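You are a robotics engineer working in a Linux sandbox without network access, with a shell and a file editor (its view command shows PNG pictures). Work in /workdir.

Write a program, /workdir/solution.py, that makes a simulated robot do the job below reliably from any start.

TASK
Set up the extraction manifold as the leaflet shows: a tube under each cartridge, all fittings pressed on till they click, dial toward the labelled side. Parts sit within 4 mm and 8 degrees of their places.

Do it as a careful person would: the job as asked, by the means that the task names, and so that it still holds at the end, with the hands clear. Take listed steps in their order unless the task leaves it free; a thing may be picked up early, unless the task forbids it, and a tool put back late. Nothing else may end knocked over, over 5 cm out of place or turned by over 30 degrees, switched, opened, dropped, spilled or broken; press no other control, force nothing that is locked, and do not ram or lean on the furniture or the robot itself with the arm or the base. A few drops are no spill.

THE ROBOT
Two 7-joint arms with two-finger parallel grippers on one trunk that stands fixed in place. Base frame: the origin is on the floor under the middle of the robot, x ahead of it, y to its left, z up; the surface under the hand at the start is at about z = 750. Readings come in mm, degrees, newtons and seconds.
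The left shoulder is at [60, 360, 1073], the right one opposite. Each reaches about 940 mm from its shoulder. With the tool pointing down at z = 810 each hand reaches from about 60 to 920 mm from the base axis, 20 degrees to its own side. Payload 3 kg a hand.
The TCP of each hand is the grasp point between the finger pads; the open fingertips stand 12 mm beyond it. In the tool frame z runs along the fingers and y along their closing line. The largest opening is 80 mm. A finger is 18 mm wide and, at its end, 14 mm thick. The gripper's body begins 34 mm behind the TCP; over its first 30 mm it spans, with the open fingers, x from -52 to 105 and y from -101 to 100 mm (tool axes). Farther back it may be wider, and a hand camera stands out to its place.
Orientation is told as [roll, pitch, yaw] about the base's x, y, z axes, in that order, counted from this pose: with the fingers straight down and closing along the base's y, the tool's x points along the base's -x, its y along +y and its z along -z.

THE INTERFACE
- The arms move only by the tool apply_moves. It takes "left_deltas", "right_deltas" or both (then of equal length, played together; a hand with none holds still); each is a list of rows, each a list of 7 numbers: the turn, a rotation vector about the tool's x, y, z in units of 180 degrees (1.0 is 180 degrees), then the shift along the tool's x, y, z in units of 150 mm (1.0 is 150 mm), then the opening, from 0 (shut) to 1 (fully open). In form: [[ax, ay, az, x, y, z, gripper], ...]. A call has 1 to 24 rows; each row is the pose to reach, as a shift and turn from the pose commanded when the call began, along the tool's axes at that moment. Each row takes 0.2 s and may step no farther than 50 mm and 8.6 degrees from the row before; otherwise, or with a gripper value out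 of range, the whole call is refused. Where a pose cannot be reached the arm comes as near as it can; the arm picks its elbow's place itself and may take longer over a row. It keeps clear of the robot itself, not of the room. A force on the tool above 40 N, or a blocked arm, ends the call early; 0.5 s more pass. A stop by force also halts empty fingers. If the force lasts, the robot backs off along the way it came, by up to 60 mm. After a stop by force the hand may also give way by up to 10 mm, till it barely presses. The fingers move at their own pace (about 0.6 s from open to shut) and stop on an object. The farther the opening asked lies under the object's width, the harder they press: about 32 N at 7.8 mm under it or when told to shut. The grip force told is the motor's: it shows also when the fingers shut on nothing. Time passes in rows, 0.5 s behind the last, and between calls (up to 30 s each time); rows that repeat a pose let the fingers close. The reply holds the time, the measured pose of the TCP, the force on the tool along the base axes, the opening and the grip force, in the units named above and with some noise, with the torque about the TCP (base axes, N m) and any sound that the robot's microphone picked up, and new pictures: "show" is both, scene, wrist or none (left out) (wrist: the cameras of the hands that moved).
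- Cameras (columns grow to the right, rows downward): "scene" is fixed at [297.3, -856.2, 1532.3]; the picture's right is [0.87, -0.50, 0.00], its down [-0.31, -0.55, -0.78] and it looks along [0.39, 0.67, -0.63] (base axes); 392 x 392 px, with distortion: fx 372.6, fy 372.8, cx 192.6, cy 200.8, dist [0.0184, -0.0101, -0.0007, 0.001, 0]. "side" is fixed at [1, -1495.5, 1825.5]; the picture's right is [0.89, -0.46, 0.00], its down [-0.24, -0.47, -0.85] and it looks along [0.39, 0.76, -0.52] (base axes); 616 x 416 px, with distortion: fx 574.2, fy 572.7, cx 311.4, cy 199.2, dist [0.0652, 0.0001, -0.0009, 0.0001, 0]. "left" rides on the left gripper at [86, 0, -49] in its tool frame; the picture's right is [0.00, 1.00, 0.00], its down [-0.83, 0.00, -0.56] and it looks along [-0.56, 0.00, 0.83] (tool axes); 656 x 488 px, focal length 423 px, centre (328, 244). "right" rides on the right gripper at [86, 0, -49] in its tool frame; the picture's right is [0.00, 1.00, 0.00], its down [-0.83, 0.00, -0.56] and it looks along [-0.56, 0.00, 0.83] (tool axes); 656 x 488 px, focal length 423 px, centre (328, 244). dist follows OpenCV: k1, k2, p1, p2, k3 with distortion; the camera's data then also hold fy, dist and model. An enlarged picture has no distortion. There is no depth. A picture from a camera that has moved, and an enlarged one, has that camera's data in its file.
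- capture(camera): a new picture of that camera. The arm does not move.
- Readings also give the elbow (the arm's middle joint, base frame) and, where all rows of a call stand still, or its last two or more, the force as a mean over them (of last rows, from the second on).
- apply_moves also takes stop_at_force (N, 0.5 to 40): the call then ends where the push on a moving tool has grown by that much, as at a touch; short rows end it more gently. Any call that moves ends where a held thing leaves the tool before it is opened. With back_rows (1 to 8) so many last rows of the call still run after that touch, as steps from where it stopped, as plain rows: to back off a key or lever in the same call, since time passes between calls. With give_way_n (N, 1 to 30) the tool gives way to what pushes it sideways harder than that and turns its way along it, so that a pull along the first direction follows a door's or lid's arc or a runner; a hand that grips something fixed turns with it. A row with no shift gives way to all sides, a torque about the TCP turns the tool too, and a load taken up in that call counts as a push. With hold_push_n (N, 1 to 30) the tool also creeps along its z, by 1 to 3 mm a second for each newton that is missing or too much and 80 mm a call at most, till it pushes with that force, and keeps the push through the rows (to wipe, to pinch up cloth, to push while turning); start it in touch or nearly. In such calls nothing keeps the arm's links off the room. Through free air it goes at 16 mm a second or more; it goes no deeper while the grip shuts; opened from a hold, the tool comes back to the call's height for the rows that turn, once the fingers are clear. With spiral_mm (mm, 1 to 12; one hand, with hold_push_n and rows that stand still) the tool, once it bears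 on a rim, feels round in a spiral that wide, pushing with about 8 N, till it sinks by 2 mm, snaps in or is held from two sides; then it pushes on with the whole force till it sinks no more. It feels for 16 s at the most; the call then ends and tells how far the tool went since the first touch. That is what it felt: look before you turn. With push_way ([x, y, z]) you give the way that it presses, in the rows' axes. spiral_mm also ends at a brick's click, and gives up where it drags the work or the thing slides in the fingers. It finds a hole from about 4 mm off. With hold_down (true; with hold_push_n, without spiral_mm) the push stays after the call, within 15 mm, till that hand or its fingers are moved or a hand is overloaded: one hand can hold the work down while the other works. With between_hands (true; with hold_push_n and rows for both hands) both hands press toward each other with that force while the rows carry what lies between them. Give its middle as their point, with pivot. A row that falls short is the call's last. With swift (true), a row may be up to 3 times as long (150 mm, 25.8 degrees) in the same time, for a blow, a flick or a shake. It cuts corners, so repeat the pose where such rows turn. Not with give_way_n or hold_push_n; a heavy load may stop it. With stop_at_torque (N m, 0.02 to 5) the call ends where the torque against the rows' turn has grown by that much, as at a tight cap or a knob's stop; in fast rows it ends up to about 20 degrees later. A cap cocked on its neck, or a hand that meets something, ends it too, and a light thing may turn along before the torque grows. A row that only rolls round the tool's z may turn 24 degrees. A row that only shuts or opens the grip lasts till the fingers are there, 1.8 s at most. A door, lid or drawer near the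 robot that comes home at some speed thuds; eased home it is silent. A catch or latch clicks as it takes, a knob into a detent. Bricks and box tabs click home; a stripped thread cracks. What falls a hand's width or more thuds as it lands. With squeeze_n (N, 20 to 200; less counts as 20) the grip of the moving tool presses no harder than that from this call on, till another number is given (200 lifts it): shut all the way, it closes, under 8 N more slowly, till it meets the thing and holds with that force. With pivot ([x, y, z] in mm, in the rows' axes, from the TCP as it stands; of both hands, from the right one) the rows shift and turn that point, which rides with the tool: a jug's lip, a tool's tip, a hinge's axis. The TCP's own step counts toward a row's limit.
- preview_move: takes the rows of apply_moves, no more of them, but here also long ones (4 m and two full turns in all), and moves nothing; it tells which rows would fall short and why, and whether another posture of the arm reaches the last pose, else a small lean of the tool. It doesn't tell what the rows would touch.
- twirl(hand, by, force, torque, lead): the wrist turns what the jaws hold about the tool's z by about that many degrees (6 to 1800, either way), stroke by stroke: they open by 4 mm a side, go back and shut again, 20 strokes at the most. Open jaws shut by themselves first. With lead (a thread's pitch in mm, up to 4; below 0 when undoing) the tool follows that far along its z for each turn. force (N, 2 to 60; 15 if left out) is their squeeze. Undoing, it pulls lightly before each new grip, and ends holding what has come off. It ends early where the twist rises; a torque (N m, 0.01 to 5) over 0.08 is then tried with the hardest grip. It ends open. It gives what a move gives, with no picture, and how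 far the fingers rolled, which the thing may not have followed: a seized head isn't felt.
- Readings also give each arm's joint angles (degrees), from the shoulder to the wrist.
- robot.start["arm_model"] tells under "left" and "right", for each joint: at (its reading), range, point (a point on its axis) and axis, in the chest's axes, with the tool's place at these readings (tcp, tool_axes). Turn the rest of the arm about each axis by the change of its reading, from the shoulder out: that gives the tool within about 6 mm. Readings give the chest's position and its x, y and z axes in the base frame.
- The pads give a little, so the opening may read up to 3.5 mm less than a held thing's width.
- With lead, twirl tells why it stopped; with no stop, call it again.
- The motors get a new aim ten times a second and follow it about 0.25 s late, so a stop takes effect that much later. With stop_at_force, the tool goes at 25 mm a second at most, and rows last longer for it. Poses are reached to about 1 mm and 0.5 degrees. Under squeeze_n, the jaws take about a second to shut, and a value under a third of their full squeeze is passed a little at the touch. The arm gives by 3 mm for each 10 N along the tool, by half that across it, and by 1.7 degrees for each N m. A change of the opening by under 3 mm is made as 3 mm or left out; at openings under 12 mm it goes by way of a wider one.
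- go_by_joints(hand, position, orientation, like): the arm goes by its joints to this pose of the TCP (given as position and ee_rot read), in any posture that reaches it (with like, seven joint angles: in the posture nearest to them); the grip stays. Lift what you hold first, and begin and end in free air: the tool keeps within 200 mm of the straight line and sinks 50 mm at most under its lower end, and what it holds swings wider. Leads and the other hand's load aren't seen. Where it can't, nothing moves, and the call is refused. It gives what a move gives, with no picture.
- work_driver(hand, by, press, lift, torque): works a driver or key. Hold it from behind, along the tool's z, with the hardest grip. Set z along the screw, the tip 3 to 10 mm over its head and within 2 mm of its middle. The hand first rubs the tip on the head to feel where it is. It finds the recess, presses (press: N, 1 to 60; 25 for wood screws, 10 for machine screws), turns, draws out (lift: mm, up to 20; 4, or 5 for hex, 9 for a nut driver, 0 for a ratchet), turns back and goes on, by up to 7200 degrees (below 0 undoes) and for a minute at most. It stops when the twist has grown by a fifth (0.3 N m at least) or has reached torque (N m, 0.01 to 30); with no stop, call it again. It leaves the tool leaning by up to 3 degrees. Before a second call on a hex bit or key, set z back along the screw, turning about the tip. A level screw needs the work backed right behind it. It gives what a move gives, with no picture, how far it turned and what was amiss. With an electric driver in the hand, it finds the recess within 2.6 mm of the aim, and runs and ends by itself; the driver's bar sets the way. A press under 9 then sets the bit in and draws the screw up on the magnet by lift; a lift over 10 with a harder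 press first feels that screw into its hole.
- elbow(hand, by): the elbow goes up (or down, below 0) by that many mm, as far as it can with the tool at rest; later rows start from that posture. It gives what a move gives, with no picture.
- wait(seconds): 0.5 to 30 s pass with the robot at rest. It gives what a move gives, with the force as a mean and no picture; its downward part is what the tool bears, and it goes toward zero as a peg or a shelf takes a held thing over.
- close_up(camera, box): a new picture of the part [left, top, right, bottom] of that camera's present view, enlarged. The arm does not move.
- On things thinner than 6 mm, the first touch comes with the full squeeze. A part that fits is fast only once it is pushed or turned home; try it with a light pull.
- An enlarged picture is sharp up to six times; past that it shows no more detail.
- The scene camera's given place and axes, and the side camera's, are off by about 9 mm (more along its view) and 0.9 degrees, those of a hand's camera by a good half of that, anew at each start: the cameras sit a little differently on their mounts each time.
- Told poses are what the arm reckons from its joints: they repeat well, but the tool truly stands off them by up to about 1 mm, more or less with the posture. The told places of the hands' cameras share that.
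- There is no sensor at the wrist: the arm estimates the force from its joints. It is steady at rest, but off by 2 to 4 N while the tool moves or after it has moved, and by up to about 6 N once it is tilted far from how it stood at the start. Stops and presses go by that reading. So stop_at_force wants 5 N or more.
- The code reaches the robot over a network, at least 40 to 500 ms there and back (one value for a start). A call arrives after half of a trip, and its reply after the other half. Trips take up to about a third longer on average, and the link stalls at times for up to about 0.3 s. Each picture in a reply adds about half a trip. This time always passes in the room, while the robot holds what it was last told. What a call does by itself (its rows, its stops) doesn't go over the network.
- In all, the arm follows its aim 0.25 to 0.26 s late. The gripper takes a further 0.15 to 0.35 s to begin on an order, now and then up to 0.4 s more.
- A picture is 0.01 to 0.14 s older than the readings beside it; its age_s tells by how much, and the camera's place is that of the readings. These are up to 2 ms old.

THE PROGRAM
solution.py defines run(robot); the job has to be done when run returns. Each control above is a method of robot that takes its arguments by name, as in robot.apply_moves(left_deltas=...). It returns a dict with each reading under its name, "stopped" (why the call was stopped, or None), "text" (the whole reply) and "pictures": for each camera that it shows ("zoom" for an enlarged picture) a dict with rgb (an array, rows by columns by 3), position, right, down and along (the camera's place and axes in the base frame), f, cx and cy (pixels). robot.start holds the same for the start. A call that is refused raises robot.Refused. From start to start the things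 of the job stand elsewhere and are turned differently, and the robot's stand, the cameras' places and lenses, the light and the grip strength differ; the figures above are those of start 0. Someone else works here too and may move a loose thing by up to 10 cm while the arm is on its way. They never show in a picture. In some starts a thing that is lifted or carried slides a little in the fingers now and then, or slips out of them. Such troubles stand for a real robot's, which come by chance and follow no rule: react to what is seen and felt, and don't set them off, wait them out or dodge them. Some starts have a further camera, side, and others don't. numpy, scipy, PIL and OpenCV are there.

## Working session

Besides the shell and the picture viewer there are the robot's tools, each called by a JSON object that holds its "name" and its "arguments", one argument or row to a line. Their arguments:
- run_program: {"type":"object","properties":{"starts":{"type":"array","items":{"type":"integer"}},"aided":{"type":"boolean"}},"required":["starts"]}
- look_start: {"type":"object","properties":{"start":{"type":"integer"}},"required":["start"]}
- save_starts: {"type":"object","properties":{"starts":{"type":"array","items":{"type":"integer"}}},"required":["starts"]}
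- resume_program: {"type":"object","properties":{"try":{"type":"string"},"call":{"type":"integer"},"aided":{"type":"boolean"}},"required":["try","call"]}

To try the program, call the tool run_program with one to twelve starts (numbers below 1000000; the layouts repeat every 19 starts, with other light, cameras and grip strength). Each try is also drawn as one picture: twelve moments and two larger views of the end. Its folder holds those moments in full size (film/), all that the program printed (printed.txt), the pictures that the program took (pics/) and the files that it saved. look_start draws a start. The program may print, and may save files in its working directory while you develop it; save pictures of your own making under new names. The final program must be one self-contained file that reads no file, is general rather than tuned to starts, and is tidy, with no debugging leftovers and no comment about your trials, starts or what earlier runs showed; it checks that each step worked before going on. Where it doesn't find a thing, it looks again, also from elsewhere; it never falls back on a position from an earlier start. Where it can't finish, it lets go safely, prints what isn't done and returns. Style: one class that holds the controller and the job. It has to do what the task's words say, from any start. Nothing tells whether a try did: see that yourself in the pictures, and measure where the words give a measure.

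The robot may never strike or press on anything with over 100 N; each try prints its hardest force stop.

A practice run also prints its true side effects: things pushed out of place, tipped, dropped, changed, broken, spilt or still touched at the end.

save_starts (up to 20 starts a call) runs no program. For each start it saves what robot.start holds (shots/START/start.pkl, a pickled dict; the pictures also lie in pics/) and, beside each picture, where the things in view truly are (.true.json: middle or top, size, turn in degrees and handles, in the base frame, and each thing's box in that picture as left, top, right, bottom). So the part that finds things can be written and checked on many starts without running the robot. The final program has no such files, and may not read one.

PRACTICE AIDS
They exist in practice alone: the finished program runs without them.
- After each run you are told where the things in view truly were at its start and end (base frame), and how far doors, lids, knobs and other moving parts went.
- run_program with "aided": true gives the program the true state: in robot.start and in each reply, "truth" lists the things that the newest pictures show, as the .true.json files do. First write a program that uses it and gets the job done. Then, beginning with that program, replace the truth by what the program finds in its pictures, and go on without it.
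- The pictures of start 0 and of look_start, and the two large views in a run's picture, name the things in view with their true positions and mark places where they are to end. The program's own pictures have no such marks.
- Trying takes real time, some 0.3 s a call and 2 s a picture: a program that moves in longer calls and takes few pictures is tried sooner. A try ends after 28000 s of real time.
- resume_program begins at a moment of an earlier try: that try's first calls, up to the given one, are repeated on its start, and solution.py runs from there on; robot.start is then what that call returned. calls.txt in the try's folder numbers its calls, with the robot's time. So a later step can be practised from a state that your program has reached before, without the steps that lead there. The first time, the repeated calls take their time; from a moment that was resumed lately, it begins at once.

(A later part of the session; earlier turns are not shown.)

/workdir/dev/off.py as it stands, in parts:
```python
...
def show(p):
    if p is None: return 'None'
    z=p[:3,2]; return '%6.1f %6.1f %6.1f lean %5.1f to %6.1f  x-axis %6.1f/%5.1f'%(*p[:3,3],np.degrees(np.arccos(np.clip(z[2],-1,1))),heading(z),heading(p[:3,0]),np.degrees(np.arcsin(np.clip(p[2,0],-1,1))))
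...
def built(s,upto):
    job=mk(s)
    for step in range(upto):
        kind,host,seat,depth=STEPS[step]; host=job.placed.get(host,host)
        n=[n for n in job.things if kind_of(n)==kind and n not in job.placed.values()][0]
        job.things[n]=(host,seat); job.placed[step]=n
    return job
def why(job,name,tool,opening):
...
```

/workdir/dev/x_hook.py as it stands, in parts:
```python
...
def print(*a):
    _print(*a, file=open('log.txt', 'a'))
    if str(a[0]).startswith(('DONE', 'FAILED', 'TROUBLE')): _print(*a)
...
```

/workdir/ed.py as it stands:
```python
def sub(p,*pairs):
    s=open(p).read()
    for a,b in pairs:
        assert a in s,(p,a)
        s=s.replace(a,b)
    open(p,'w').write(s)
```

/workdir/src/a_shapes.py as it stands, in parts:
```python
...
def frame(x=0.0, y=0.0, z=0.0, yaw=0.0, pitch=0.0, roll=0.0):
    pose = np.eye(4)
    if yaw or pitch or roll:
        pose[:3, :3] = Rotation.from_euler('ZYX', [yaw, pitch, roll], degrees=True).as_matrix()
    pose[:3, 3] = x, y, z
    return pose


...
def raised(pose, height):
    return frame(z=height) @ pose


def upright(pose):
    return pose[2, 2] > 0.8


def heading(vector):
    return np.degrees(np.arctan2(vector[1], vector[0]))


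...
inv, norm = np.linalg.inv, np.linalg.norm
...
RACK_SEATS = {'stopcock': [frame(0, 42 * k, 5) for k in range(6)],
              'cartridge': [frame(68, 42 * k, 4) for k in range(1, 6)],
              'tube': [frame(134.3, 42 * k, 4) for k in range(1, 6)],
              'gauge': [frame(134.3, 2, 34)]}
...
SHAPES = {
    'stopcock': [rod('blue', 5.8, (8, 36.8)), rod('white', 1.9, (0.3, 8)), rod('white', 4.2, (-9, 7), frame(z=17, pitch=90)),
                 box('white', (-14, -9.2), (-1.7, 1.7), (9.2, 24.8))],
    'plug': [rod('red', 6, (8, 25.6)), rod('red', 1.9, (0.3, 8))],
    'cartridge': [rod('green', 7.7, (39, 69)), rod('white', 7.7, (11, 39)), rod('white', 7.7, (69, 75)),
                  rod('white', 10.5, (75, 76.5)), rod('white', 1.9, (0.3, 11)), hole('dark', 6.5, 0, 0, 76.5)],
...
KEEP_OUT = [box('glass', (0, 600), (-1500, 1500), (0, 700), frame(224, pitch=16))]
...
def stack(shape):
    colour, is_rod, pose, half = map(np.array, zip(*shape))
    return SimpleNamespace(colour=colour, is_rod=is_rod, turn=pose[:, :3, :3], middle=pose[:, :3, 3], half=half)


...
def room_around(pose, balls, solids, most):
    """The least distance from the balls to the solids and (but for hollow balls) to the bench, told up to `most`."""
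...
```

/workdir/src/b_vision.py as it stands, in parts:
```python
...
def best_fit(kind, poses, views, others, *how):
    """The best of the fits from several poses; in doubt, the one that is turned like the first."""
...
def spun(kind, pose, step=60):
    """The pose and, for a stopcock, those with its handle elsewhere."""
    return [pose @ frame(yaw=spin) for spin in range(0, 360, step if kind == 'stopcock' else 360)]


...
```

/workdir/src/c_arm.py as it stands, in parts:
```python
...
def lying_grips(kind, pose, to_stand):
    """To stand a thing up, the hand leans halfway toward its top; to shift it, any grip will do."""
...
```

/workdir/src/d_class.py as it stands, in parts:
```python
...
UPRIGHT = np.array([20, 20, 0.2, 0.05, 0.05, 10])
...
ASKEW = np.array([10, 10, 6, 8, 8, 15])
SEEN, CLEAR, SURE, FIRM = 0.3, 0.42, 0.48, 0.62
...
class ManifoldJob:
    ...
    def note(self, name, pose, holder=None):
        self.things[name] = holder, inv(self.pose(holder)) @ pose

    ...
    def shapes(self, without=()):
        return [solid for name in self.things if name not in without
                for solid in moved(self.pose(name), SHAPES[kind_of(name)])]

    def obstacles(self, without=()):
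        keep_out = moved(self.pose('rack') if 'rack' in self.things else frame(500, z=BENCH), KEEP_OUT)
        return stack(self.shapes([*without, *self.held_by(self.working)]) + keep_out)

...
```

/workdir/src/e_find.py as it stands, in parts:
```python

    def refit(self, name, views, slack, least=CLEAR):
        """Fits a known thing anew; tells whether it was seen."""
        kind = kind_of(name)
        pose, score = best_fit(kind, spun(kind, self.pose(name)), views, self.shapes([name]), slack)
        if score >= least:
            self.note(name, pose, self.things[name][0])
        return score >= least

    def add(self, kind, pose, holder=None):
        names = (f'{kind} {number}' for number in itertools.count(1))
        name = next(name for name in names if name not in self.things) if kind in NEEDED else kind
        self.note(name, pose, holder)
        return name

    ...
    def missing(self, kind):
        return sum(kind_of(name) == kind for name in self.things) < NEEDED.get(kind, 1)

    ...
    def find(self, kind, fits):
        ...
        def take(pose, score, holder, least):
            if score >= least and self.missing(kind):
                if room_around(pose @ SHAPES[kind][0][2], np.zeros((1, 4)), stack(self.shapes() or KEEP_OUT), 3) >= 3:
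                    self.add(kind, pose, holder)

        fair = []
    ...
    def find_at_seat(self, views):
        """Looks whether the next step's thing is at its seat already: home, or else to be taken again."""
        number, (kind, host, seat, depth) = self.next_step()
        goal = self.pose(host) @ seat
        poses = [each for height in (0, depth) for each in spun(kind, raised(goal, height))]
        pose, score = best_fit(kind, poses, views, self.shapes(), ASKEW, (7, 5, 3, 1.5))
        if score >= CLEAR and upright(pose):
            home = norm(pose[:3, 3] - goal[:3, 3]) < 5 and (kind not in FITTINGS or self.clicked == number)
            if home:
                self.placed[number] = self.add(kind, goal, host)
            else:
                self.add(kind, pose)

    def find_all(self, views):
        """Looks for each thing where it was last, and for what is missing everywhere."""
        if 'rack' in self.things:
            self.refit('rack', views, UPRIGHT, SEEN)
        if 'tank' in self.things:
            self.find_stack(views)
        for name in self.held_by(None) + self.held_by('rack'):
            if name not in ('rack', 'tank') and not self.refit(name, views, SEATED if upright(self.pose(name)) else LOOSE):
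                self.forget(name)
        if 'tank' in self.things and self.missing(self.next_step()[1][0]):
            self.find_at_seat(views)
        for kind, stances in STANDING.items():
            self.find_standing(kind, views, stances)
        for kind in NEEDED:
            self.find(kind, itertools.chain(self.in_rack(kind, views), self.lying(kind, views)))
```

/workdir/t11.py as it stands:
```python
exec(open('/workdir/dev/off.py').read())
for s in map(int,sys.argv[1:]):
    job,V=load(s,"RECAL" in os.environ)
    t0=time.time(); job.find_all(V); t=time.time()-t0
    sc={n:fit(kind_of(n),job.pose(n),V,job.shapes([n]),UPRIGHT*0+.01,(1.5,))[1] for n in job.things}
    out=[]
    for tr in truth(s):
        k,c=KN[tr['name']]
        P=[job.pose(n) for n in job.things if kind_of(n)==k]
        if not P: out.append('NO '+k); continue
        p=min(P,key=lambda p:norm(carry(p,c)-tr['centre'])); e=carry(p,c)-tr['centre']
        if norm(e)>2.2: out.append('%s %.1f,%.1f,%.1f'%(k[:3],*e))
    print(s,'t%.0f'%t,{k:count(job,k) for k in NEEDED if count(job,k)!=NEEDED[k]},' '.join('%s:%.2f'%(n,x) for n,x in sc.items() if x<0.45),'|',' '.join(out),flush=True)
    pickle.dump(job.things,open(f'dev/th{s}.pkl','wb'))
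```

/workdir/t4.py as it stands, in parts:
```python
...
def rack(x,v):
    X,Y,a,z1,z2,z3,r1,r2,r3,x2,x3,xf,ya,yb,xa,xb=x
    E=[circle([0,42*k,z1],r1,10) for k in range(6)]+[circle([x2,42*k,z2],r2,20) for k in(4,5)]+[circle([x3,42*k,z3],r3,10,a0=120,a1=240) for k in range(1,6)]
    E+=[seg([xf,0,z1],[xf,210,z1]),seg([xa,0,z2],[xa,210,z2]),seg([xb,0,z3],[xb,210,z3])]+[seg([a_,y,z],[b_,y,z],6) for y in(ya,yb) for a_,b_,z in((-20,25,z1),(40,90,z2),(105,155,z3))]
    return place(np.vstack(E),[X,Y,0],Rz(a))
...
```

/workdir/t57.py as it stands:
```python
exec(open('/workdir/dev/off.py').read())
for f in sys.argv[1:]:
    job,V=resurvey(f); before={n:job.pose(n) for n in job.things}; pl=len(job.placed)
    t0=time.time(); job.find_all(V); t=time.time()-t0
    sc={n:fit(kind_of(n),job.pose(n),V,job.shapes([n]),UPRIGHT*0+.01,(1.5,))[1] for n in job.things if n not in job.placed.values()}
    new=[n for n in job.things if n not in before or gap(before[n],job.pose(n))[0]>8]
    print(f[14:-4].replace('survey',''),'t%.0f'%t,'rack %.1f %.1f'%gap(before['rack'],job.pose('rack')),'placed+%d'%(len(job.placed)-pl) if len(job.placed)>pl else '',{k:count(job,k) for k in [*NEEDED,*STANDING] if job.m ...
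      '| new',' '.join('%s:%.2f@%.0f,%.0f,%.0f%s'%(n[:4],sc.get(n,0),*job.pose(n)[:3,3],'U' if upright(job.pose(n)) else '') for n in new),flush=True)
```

View /workdir/v.png

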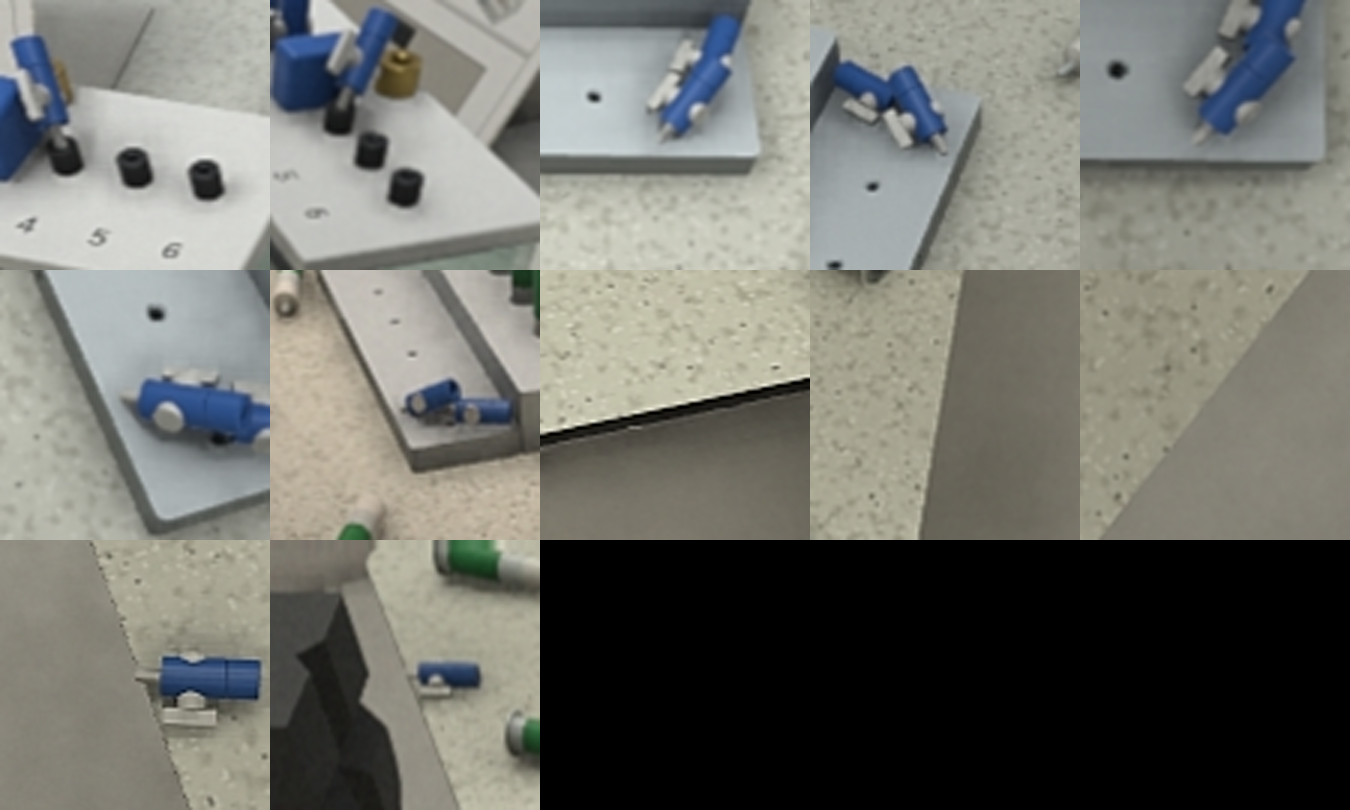

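```bash
cd /workdir && export OMP_NUM_THREADS=1 OPENBLAS_NUM_THREADS=1; cat > e4.py <<'E'
from ed import sub
sub('src/e_find.py',
("""    def refit(self, name, views, slack, least=CLEAR):""", """    def refit(self, name, views, slack, least=CLEAR, reaches=(4, 2, 1.2, 1.2)):"""),
("views, self.shapes([name]), slack)\n        if score >= least:", "views, self.shapes([name]), slack, reaches)\n        if score >= least:"),
("self.refit('rack', views, UPRIGHT, SEEN)", "self.refit('rack', views, UPRIGHT, SEEN, (18, 10, 5, 2, 1.2))"),
("""        poses = [each for height in (0, depth) for each in spun(kind, raised(goal, height))]
        pose, score = best_fit(kind, poses, views, self.shapes(), ASKEW, (7, 5, 3, 1.5))
""", """        leans = [frame(z=depth - 1, pitch=pitch, roll=roll) for pitch, roll in itertools.product((0, -15, 15), repeat=2)]
        pose, score = best_fit(kind, goal @ np.array([frame(), *leans]), views, self.shapes(), ASKEW, (7, 5, 3, 1.5))
"""))
E
python e4.py; python t57.py runs/017_start0/survey0442.pkl runs/017_start4/survey03*;  python t11.py 0 1 2 3 4 5 6 7 8 > o1.txt 2>&1 & python t11.py 9 10 11 12 13 14 15 16 17 18 > o2.txt 2>&1; wait; cat o1.txt o2.txt
```

```text
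0/0442 t5 rack 0.7 0.3  {} tank:0.27 | new stop:0.48@744,-227,888U
4/0307 t5 rack 5.9 0.2  {'stopcock': 4} tank:0.28 cartridge 3:0.42 | new 
4/0330 t5 rack 5.6 0.3  {} tank:0.30 | new cart:0.48@527,21,754U cart:0.49@527,63,754U cart:0.50@527,105,754U stop:0.55@382,-23,756 gaug:0.46@593,-18,784U
0 t12 {}  | car -1.4,-2.2,0.0 lid -2.0,-2.4,0.0
1 t20 {'tube': 2}  | tub -0.1,42.9,0.1 tub -0.1,84.9,0.1 tub -0.1,126.9,0.1
2 t16 {'tube': 1} tank:0.44 | tub -1.6,-168.2,0.1 tub -1.6,-126.2,0.1 tub -1.6,-84.2,0.1 tub -1.6,-42.2,0.1
3 t25 {} tank:0.34 tube 1:0.43 tube 2:0.42 tube 3:0.43 tube 4:0.45 tube 5:0.45 cartridge 3:0.44 gauge 1:0.44 | tub 1.4,1.7,0.2 tub 1.5,1.8,0.1 tub 1.6,1.8,0.1 tub 1.8,1.8,0.2 tub 1.9,1.7,0.2 sto 2.7,1.5,0.1 sto 2.8,0.6,-0.0 sto 1.8,1.5,0.2
4 t13 {}  | 
5 t9 {} tank:0.41 | 
6 t11 {} carrier:0.39 | 
7 t20 {'tube': 3} gauge 1:0.42 | tub -0.8,-40.9,0.0 tub -0.8,43.1,0.0
8 t15 {}  | 
9 t9 {}  | car -0.2,-0.3,-2.4
10 t9 {}  | 
11 t12 {} carrier:0.44 | 
12 t17 {'tube': 0} rack:0.44 | NO tube NO tube NO tube NO tube NO tube
13 t11 {}  | 
14 t11 {'tube': 4}  | tan 1.4,2.5,-0.0 tub 1.5,1.7,0.2 tub 1.5,43.7,0.2 sto 2.6,1.9,-0.4
15 t17 {'tube': 2}  | lid 1.0,-2.2,-0.0 tub 0.1,-125.9,0.1 tub 0.1,-83.9,0.1 tub 0.1,-41.9,0.1
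16 t20 {'tube': 4}  | tub 0.1,42.7,0.2
17 t10 {}  | 
18 t14 {'tube': 0}  | NO tube NO tube NO tube NO tube NO tube
```

```bash
cd /workdir && export OMP_NUM_THREADS=1 OPENBLAS_NUM_THREADS=1; cat > e5.py <<'E'
from ed import sub
sub('src/e_find.py',
("""            if score >= least and self.missing(kind):
                if room_around(pose @ SHAPES[kind][0][2], np.zeros((1, 4)), stack(self.shapes() or KEEP_OUT), 3) >= 3:
                    self.add(kind, pose, holder)
""", """            vacant = room_around(pose @ SHAPES[kind][0][2], np.zeros((1, 4)), self.obstacles(), 2) >= 2
            if score >= least and self.missing(kind) and vacant:
                self.add(kind, pose, holder)
"""))
E
python e5.py; python t11.py 0 1 2 3 4 5 6 7 8 > o1.txt 2>&1 & python t11.py 9 10 11 12 13 14 15 16 17 18 > o2.txt 2>&1; wait; cat o1.txt o2.txt | cut -c1-150
```

```text
0 t9 {}  | car -1.4,-2.2,0.0 lid -2.0,-2.4,0.0
1 t8 {}  | 
2 t8 {} tank:0.44 | 
3 t19 {} tank:0.34 tube 1:0.43 tube 2:0.42 tube 3:0.43 tube 4:0.45 tube 5:0.45 cartridge 3:0.44 gauge 1:0.44 | tub 1.4,1.7,0.2 tub 1.5,1.8,0.1 tub 1.6
4 t10 {}  | 
5 t6 {} tank:0.41 | 
6 t9 {} carrier:0.39 | 
7 t11 {} gauge 1:0.42 | 
8 t10 {}  | 
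9 t7 {}  | car -0.2,-0.3,-2.4
10 t7 {}  | 
11 t9 {} carrier:0.44 | 
12 t10 {}  | 
13 t8 {}  | 
14 t6 {}  | tan 1.4,2.5,-0.0 tub 1.5,1.7,0.2 tub 1.7,1.9,0.1 sto 2.6,1.9,-0.4
15 t9 {}  | lid 1.0,-2.2,-0.0
16 t10 {}  | 
17 t7 {}  | 
18 t6 {}  | 
```

```bash
cd /workdir && export OMP_NUM_THREADS=1 OPENBLAS_NUM_THREADS=1; python t21.py 0 1 2 3 4 5 6 7 8 > o1.txt 2>&1 & python t21.py 9 10 11 12 13 14 15 16 17 18 > o2.txt 2>&1; wait; cat o1.txt o2.txt | cut -c1-420
```

```text
0 rack 662,-16 t 40 44 tu5 L -60/0>-60/-0 @-6,-43 2.3 PUSH pl -21,-36 | ta R 86/-0>86/-0 @83,-189 0.3 DRAW 26 | ga1 L 179/0r30>-90/0r30 @134,2 13.2 | ga1 R 88/8r-15>-152/8r-15 @134,2 4.1 | ca3 L -45/-0>-15/0 @-24,-112 -1.1 PUSH pl -30,30 | ca5 L -45/0>-75/-0 @-49,-52 -1.4 PUSH pl -30,-30 | FAIL no plug can be reached  -96.0 -101.8    5.4 lean  89.9 to   39.5  | ga1 R -150/8>-4/8 1.6
1 rack 662,-115 t 29 37 tu5 R 45/-25>-75/-25 @139,-40 20.5 PUSH st -42,-11 | tu5 R -75/-25>-45/-25 @103,-57 14.2 PUSH st -42,0 | st5 R -160/40>90/41 @-80,-112 5.7 | ta R 90/0>90/0 @97,-197 0.1 DRAW 10 | ga1 R -90/-0>30/-0 @134,2 1.3 | ga1 R 120/8>-0/8 0.8
2 rack 560,-16 t 20 34 tu5 R 45/-16>15/-16 @19,-287 7.3 PUSH pl -23,40 | st2 L 59/20>-1/20 @-80,112 4.3 | ca3 R 75/-8>-15/-8 @7,-233 0.6 PUSH pl -42,0 | ga1 R -0/8>-1/8 0.8
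3 rack 564,35 t 31 32 ga1 L -90/-0>-60/0 @134,2 1.2 | ga1 R 30/8>1/8 0.9
4 rack 462,-16 t 19 31 st3 L -15/-20>-15/-20 @-86,-202 4.7 | ga1 R -4/15r-16>-4/15r-16 1.1
5 rack 513,84 t 21 35 tu5 L -45/-0>-15/0 @38,-86 6.5 PUSH pl -42,11 | ca3 R 135/-0>-15/0 @1,-61 0.1 PUSH pl -38,-22 | ga1 L -8/14r-31>-12/14r-31 2.4
6 rack 512,-17 t 22 33 tu5 L -60/0>-60/-0 @27,-88 1.8 PUSH pl -42,0 | ca3 R 45/-0>105/-0 @-11,-85 -1.3 PUSH pl -43,0 | FAIL no plug can be reached  -79.4  -89.1    6.0 lean  90.1 to    5.8  | ga1 R -0/8>-4/8 0.8
7 rack 611,-65 t 14 29 ga1 R -0/8>0/8 0.8
8 rack 663,-66 t 27 34 ta R 90/0>90/0 @92,-197 0.1 DRAW 16 | ga1 R -90/8>120/8 @134,2 2.8 | ga1 R -150/8>-0/8 1.7
9 rack 562,-116 t 20 34 tu5 R 75/0>135/-0 @39,-58 5.7 PUSH st -31,-31 | ca3 R 45/0>75/-0 @-45,53 3.9 PUSH st -41,11 | ga1 R -2/7r-15>-5/8r-15 2.5
10 rack 562,-66 t 30 42 tu5 L -60/0>-90/-0 @135,-36 17.7 PUSH ca -42,0 | tu5 L -90/-0>-90/-0 @97,-36 12.8 PUSH ca -42,0 | tu5 L -90/-0>-90/-0 @59,-36 8.8 PUSH ca -42,0 | tu5 L -90/-0>180/-0 @6,-143 6.2 PUSH st -11,-41 | ca3 R 45/-0>-15/0 @4,-55 5.5 PUSH st -44,0 | st5 L -151/20>-81/20 @-77,23 4.3 | ca3 L -45/0>-45/-0 @108,293 11.8 PUSH pl -44,0 | ca3 L -45/-0>-45/-0 @70,293 6.8 PUSH pl -44,0 | ca3 L -45/-0>-45/-0 @32
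11 rack 513,34 t 21 32 tu5 L -60/0>-30/-0 @47,-85 4.1 PUSH st -42,0 | FAIL no plug can be reached -116.2 -219.6    5.6 lean  89.8 to  -10.2  | ga1 R -2/8r-15>-3/8r-15 2.0
12 rack 462,83 t 23 36 tu5 L -60/0>-90/-0 @86,-33 11.4 PUSH st -40,-23 | tu5 L -45/8>180/8 @50,-195 5.2 PUSH st -45,12 | ca3 R 135/-0>15/-0 @-4,-258 -1.2 PUSH pl -46,0 | FAIL no plug can be reached  -75.9 -249.0    6.1 lean  90.2 to  -44.8  | ga1 L -4/15r-15>-7/15r-16 1.1
13 rack 563,-16 t 22 37 ca3 L -45/-0>-45/-0 @80,244 12.6 PUSH pl -41,11 | ca3 L -45/-0>-45/-0 @41,248 5.6 PUSH pl -36,21 | ca3 L -45/-0>-45/-0 @10,273 -0.3 PUSH pl -41,11 | ca3 L -45/-0>-45/-0 @-29,276 -1.4 PUSH pl -30,30 | ga1 R -0/8>2/8 0.9
14 rack 663,36 t 47 45 tu5 L -60/-16>-60/-16 @137,-35 18.6 PUSH ca -42,0 | tu5 L -60/-16>-90/-16 @99,-35 12.8 PUSH ca -42,0 | tu5 L -90/-16>-90/-16 @61,-35 8.0 PUSH ca -42,0 | ta R 88/-0>88/-0 @73,-206 0.3 DRAW 38 | FAIL no tube can be reached  134.3   42.0    4.0 lean   0.0 to  -18.0  | ga1 L 0/-16>-90/-16 @134,2 4.9 | ga1 L -90/0r15>-120/0r15 @134,2 3.4 | ca3 L -45/-0>-45/-0 @-27,264 2.1 PUSH ca -22,-38 | ga1 R -11
15 rack 512,84 t 17 30 ga1 L -2/8r-15>-8/8r-15 1.9
16 rack 512,-65 t 20 33 tu5 L -60/-0>-90/-0 @120,-34 16.4 PUSH st -41,-11 | ga1 R -4/15r-16>-4/15r-16 1.3
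17 rack 613,-66 t 27 31 ga1 L 179/0r15>-90/0r15 @134,2 1.6 | ga1 R 90/16>-2/16 0.8
18 rack 661,-16 t 31 38 ta R 91/0>91/0 @87,-208 0.1 DRAW 25 | ga1 R -91/16>-150/16 @134,2 4.3 | ca3 R 75/-16>15/-16 @-16,-230 -0.6 PUSH pl -40,23 | ga1 R -58/8r15>3/8r15 2.6
```

```bash
cd /workdir && export OMP_NUM_THREADS=1 OPENBLAS_NUM_THREADS=1; cat > t59.py <<'E'
exec(open('/workdir/dev/off.py').read())
job=built(6,12); n='plug 1'; rack=job.pose('rack')
job.note(n,rack@frame(-79.4,-89.1,6,5.8)@frame(pitch=90))
for way in lying_grips('plug',job.pose(n),True):
    print('take',why(job,n,job.pose(n)@way.take,22))
    for hole in (0,2,4):
      for sp in (-60,-30,0,30,60):
        print('   ',hole,why(job,n,rack@RACK_SEATS['plug'][hole]@frame(yaw=sp)@inv(frame(yaw=heading(-way.held[:3,0])))@way.held,22),end=';')
      print()
    break
for n in job.things:
    if not upright(job.pose(n)): print(n,show(inv(rack)@job.pose(n)))
E
python t59.py
```

```text
take 6/50 l1 r1 g4:tank -17.8 g4:lid -20.1
    0 -60/-40 l1 r1 g2:bench 1.7 g3:cartridge 1 2.8 g3:cartridge 2 -1.0;    0 -30/-40 l1 r0 g2:bench 1.7;    0 0/-40 l1 r1 g2:bench 1.7;    0 30/-40 l1 r1 g2:bench 1.7;    0 60/-40 l1 r1 g2:bench 1.7;
    2 -60/-40 l1 r0 g2:bench 1.8 g3:cartridge 3 2.8;    2 -30/-40 l1 r0 g2:bench 1.8;    2 0/-40 l1 r1 g2:bench 1.7;    2 30/-40 l0 r1 g2:bench 1.7;    2 60/-40 l1 r1 g2:bench 1.7 g3:cartridge 1 3.0;
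    4 -60/-40 l1 r0 g2:bench 1.8;    4 -30/-40 l1 r1 g2:bench 1.8;    4 0/-40 l1 r1 g2:bench 1.8;    4 30/-40 l1 r1 g2:bench 1.8;    4 60/-40 l0 r1 g2:bench 1.7 g3:cartridge 2 -1.0 g3:cartridge 3 2.9;
cartridge 4   77.3  297.8    7.4 lean  88.1 to  -14.4  x-axis  -13.1/-88.1
cartridge 5 -110.9 -195.6    8.0 lean  88.1 to   12.5  x-axis   10.8/-88.1
plug 1  -79.4  -89.1    6.0 lean  90.0 to    5.8  x-axis    5.8/-90.0
```

```bash
cd /workdir && wc -l src/*.py && cat mk.sh && cat src/a_shapes.py
```

```text
  220 src/a_shapes.py
  295 src/b_vision.py
  162 src/c_arm.py
  236 src/d_class.py
  133 src/e_find.py
  203 src/f_plan.py
  267 src/g_work.py
 1516 total
#!/bin/bash
# mk.sh [state.pkl] : development build
cd /workdir; cat src/*.py dev/${HOOK:-x_hook.py} > solution.py
python - "$1" <<'P'
import sys,base64,zlib
f=sys.argv[1]
open('/workdir/solution.py','a').write('RESUME = %r\n'%(base64.b64encode(zlib.compress(open(f,'rb').read())).decode() if f else ''))
P
python -m py_compile solution.py
"""Sets up a solid-phase extraction manifold with two arms and their hand cameras.

Every thing is a few boxes and rods. These shapes are fitted to the edges in the
pictures, and they are the obstacles by which grips and ways are chosen. A part
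that lies on the bench is first stood up in the rack and then taken from above.

Lengths are in mm, angles in degrees, poses are 4 x 4 matrices. A thing's own frame
has its origin at its foot or tip, z up, x to its back and y toward place 1.
"""
import collections
import functools
import itertools
from types import SimpleNamespace

import cv2
import numpy as np
from scipy import ndimage
from scipy.optimize import least_squares
from scipy.spatial.transform import Rotation

BENCH = 750.0
HANDS = ('left', 'right')
PLACES = (81, 53, 25, -25, -53, -81)


# ---------------------------------------------------------------- poses

def frame(x=0.0, y=0.0, z=0.0, yaw=0.0, pitch=0.0, roll=0.0):
    pose = np.eye(4)
    if yaw or pitch or roll:
        pose[:3, :3] = Rotation.from_euler('ZYX', [yaw, pitch, roll], degrees=True).as_matrix()
    pose[:3, 3] = x, y, z
    return pose


def twist(step):
    """The pose made of a shift and a rotation vector."""
    pose = frame(*step[:3])
    pose[:3, :3] = Rotation.from_rotvec(step[3:6], degrees=True).as_matrix()
    return pose


def untwist(pose):
    return np.r_[pose[:3, 3], Rotation.from_matrix(pose[:3, :3]).as_rotvec(degrees=True)]


def gap(first, second):
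    """The distance and the angle between two poses."""
    step = untwist(inv(first) @ second)
    return norm(step[:3]), norm(step[3:])


def carry(pose, points):
    return np.asarray(points) @ pose[:3, :3].T + pose[:3, 3]


def raised(pose, height):
    return frame(z=height) @ pose


def upright(pose):
    return pose[2, 2] > 0.8


def heading(vector):
    return np.degrees(np.arctan2(vector[1], vector[0]))


def unit(vectors):
    return vectors / (norm(vectors, axis=-1, keepdims=True) + 1e-9)


inv, norm = np.linalg.inv, np.linalg.norm
DOWN = frame(pitch=180)
SIZE = np.array([656.0, 488.0])
CAMERA = frame(86, 0, -49, pitch=-34.27) @ frame(yaw=90)


# ---------------------------------------------------------------- shapes

# Blueness, greenness and darkness against the bench.
COLOURS = {'bench': (0, 0, 0), 'white': (0, 0, 0), 'grey': (0, 0, 0), 'glass': (0, 0, 0),
           'dark': (0, 0, -0.2), 'blue': (0.27, -0.05, -0.09), 'green': (0.06, 0.17, -0.12),
           'red': (-0.31, -0.165, -0.08), 'amber': (-0.22, -0.025, -0.11), 'brass': (-0.18, 0.035, -0.1)}
NAMES, TINTS = list(COLOURS), np.array(list(COLOURS.values()))


def box(colour, x, y, z, base=frame()):
    low, high = np.array([x, y, z], float).T
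    return NAMES.index(colour), False, base @ frame(*(low + high) / 2), (high - low) / 2


def rod(colour, radius, z, base=frame()):
    return NAMES.index(colour), True, base @ frame(z=np.mean(z)), np.array([radius, radius, np.ptp(z) / 2])


def hole(colour, radius, x, y, z):
    return rod(colour, radius, (z - 1, z + 0.05), frame(x, y))


def moved(pose, shape):
    return [(colour, is_rod, pose @ place, half) for colour, is_rod, place, half in shape]


RACK_SEATS = {'stopcock': [frame(0, 42 * k, 5) for k in range(6)],
              'cartridge': [frame(68, 42 * k, 4) for k in range(1, 6)],
              'tube': [frame(134.3, 42 * k, 4) for k in range(1, 6)],
              'gauge': [frame(134.3, 2, 34)]}
RACK_SEATS['plug'] = RACK_SEATS['stopcock']

# The first solid of a shape is the mark by which it is spotted.
SHAPES = {
    'stopcock': [rod('blue', 5.8, (8, 36.8)), rod('white', 1.9, (0.3, 8)), rod('white', 4.2, (-9, 7), frame(z=17, pitch=90)),
                 box('white', (-14, -9.2), (-1.7, 1.7), (9.2, 24.8))],
    'plug': [rod('red', 6, (8, 25.6)), rod('red', 1.9, (0.3, 8))],
    'cartridge': [rod('green', 7.7, (39, 69)), rod('white', 7.7, (11, 39)), rod('white', 7.7, (69, 75)),
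                  rod('white', 10.5, (75, 76.5)), rod('white', 1.9, (0.3, 11)), hole('dark', 6.5, 0, 0, 76.5)],
    'tube': [rod('amber', 7.75, (5, 81)), rod('white', 7.9, (81, 89.2)), rod('amber', 7.75, (89.2, 99.3)), rod('amber', 5, (0, 5))],
    'gauge': [rod('dark', 20.9, (-8.8, 8.8), frame(z=45, pitch=90)), rod('white', 18.9, (-9, -8), frame(z=45, pitch=90)),
              rod('brass', 7, (10, 17.5)), rod('brass', 4.5, (17.5, 25)), rod('brass', 4, (0, 10))],
    'carrier': [box('blue', (-10.5, 10.5), (-6.7, 6.7), (64, 101.2)), box('white', (-17, 17), (-94.7, 94.7), (58.5, 63.2)),
                box('white', (-39.5, 39.5), (-96.7, 96.7), (10, 11.2)), box('glass', (-39.5, 39.5), (-97, 97), (0, 10))],
    'lid': [box('blue', (-15.2, 15.2), (-8.2, 8.2), (19, 41)), box('white', (-50, 50), (-107.4, 107.4), (9.8, 17.3)),
            box('white', (-41, 41), (-98, 98), (0, 9.8)), rod('brass', 8.8, (18, 30.5), frame(37)),
            *(rod('dark', 5.9, (18.2, 27.4), frame(y=y)) for y in PLACES)],
    'tank': [box('blue', (-47.6, -47.5), (-40, 40), (11.6, 30.4)),
             rod('brass', 6.7, (104.9, 111), frame(z=30, roll=-90)), rod('brass', 3.7, (111, 126.6), frame(z=30, roll=-90)),
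             *(box('glass', x, (-105, 105), (0, 122)) for x in ((-47.5, -42.5), (42.5, 47.5))),
             *(box('glass', (-47.5, 47.5), y, (0, 122)) for y in ((-105, -100), (100, 105)))],
    'rack': [box('grey', (-27, 33), (-19.5, 231), (0, 13)), box('grey', (33, 98), (-19.5, 231), (0, 33.5)),
             box('grey', (98, 170), (-19.5, 231), (0, 44)),
             *(hole('dark', 2.4, *seat[:2, 3], 13) for seat in RACK_SEATS['stopcock']),
             *(hole('dark', 9, *seat[:2, 3], 33.5) for seat in RACK_SEATS['cartridge']),
             *(hole('dark', 9, *seat[:2, 3], 44) for seat in RACK_SEATS['tube'])],
}
SHAPES['filled rack'] = [rod(colour, 7.75, z, seat) for seat in RACK_SEATS['tube'] for colour, z in
                         (('amber', (40, 81)), ('white', (81, 89)), ('amber', (89, 99.5)))] + SHAPES['rack']

# Behind the rack stand the leaflet and other people's things: the arms keep out of there.
KEEP_OUT = [box('glass', (0, 600), (-1500, 1500), (0, 700), frame(224, pitch=16))]


def hand_shape(opening):
    """The gripper and its camera in the tool frame; the pads come first."""
    fingers = [box(colour, (-x, x), sorted(side * (opening / 2 + np.array(y))), z)
               for colour, x, y, z in (('dark', 9, (0, 14), (-6.5, 12)), ('grey', 10, (3, 20), (-20, -6.5)),
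                                       ('grey', 10.5, (9, 25), (-34, -20))) for side in (-1, 1)]
    return fingers + [box('white', (-20, 20), (-95, 95), (-42, -34)), box('white', (-28, 28), (-101, 101), (-110, -42)),
                      box('white', (-52, -28), (-18, 18), (-83, -49)),
                      box('dark', (0, 66), (-8, 8), (-5.5, 5.5), frame(26, 0, -91, pitch=-22)),
                      box('dark', (-12.5, 12.5), (-12.5, 12.5), (-26, 0), CAMERA)]


def stack(shape):
    colour, is_rod, pose, half = map(np.array, zip(*shape))
    return SimpleNamespace(colour=colour, is_rod=is_rod, turn=pose[:, :3, :3], middle=pose[:, :3, 3], half=half)


def skin(shape, step):
    """Points all over the surface of a shape."""
    points = []
    for _, is_rod, pose, half in shape:
        grid = np.array(list(itertools.product(*(np.linspace(-h, h, int(np.ceil(2 * h / step)) + 1) for h in half))))
        grid = grid[(np.abs(grid) > half - 1e-6).any(1)]
        if is_rod:
            grid[:, :2] *= np.minimum(1, half[0] / (norm(grid[:, :2], axis=1, keepdims=True) + 1e-9))
        points.append(carry(pose, grid))
    return np.vstack(points)


def cover(shape, step, radius=0):
    """Balls (x, y, z, radius) on the surface of a shape."""
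    points = skin(shape, step)
    return np.c_[points, np.full(len(points), radius)]


@functools.lru_cache(maxsize=None)
def hand_balls(opening):
    """Groups of balls that cover the hand. Those of the pads are hollow: they may come a little nearer to things."""
    shape = hand_shape(opening)
    wrist = np.array([[0, 0, -125, 52], [0, 0, -165, 52.0]])
    return [cover(shape[:2], 5, -2), cover(shape[2:6], 7.5), cover(shape[-2:], 6), cover(shape[6:-2], 9), wrist]


def room_around(pose, balls, solids, most):
    """The least distance from the balls to the solids and (but for hollow balls) to the bench, told up to `most`."""
    points, radii = carry(pose, balls[:, :3]), balls[:, 3]
    room = min(most, (points[:, 2] - radii).min() - BENCH) if radii[0] >= 0 else most
    extent = np.einsum('mij,mj->mi', np.abs(solids.turn), solids.half) + most + radii.max()
    for k in np.flatnonzero(((solids.middle + extent > points.min(0)) & (solids.middle - extent < points.max(0))).all(1)):
        local = (points - solids.middle[k]) @ solids.turn[k]
        beyond = np.abs(local) - solids.half[k]
        if solids.is_rod[k]:
            beyond = np.c_[np.hypot(local[:, 0], local[:, 1]) - solids.half[k, 0], beyond[:, 2]]
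        outside = np.maximum(beyond, 0)
        distance = np.sqrt(np.einsum('ni,ni->n', outside, outside))
        room = min(room, (np.where(distance > 0, distance, -1) - radii).min())
        if room < 0:
            break
    return room


def cast(solids, eye, points):
    """For the rays from the eye through the points: the first solid met and how far off it is."""
    rays, away = unit(points - eye), eye - solids.middle
    close = (away ** 2 - solids.half ** 2).sum(1) < (rays @ away.T) ** 2
    ray, solid = np.nonzero(close & (solids.colour != NAMES.index('glass')))
    origin, half = np.einsum('mji,mj->im', solids.turn, away)[:, solid], solids.half[solid].T
    way = np.einsum('pji,pj->ip', solids.turn[solid], rays[ray]) + 1e-12
    ends = (-half - origin) / way, (half - origin) / way
    near, far = np.minimum(*ends), np.maximum(*ends)
    a, b = (way[:2] ** 2).sum(0), (origin[:2] * way[:2]).sum(0)
    square = b * b - a * ((origin[:2] ** 2).sum(0) - half[0] ** 2)
    root = np.sign(square) * np.sqrt(np.abs(square))
    enter = np.maximum(near[2], np.where(solids.is_rod[solid], (-b - root) / a, near[:2].max(0)))
    leave = np.minimum(far[2], np.where(solids.is_rod[solid], (-b + root) / a, far[:2].min(0)))
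    depth = np.full(close.shape, np.inf)
    depth[ray, solid] = np.where((enter < leave) & (enter > 0), enter, np.inf)
    return np.where(depth.min(1) < np.inf, depth.argmin(1), -1), depth.min(1)
```

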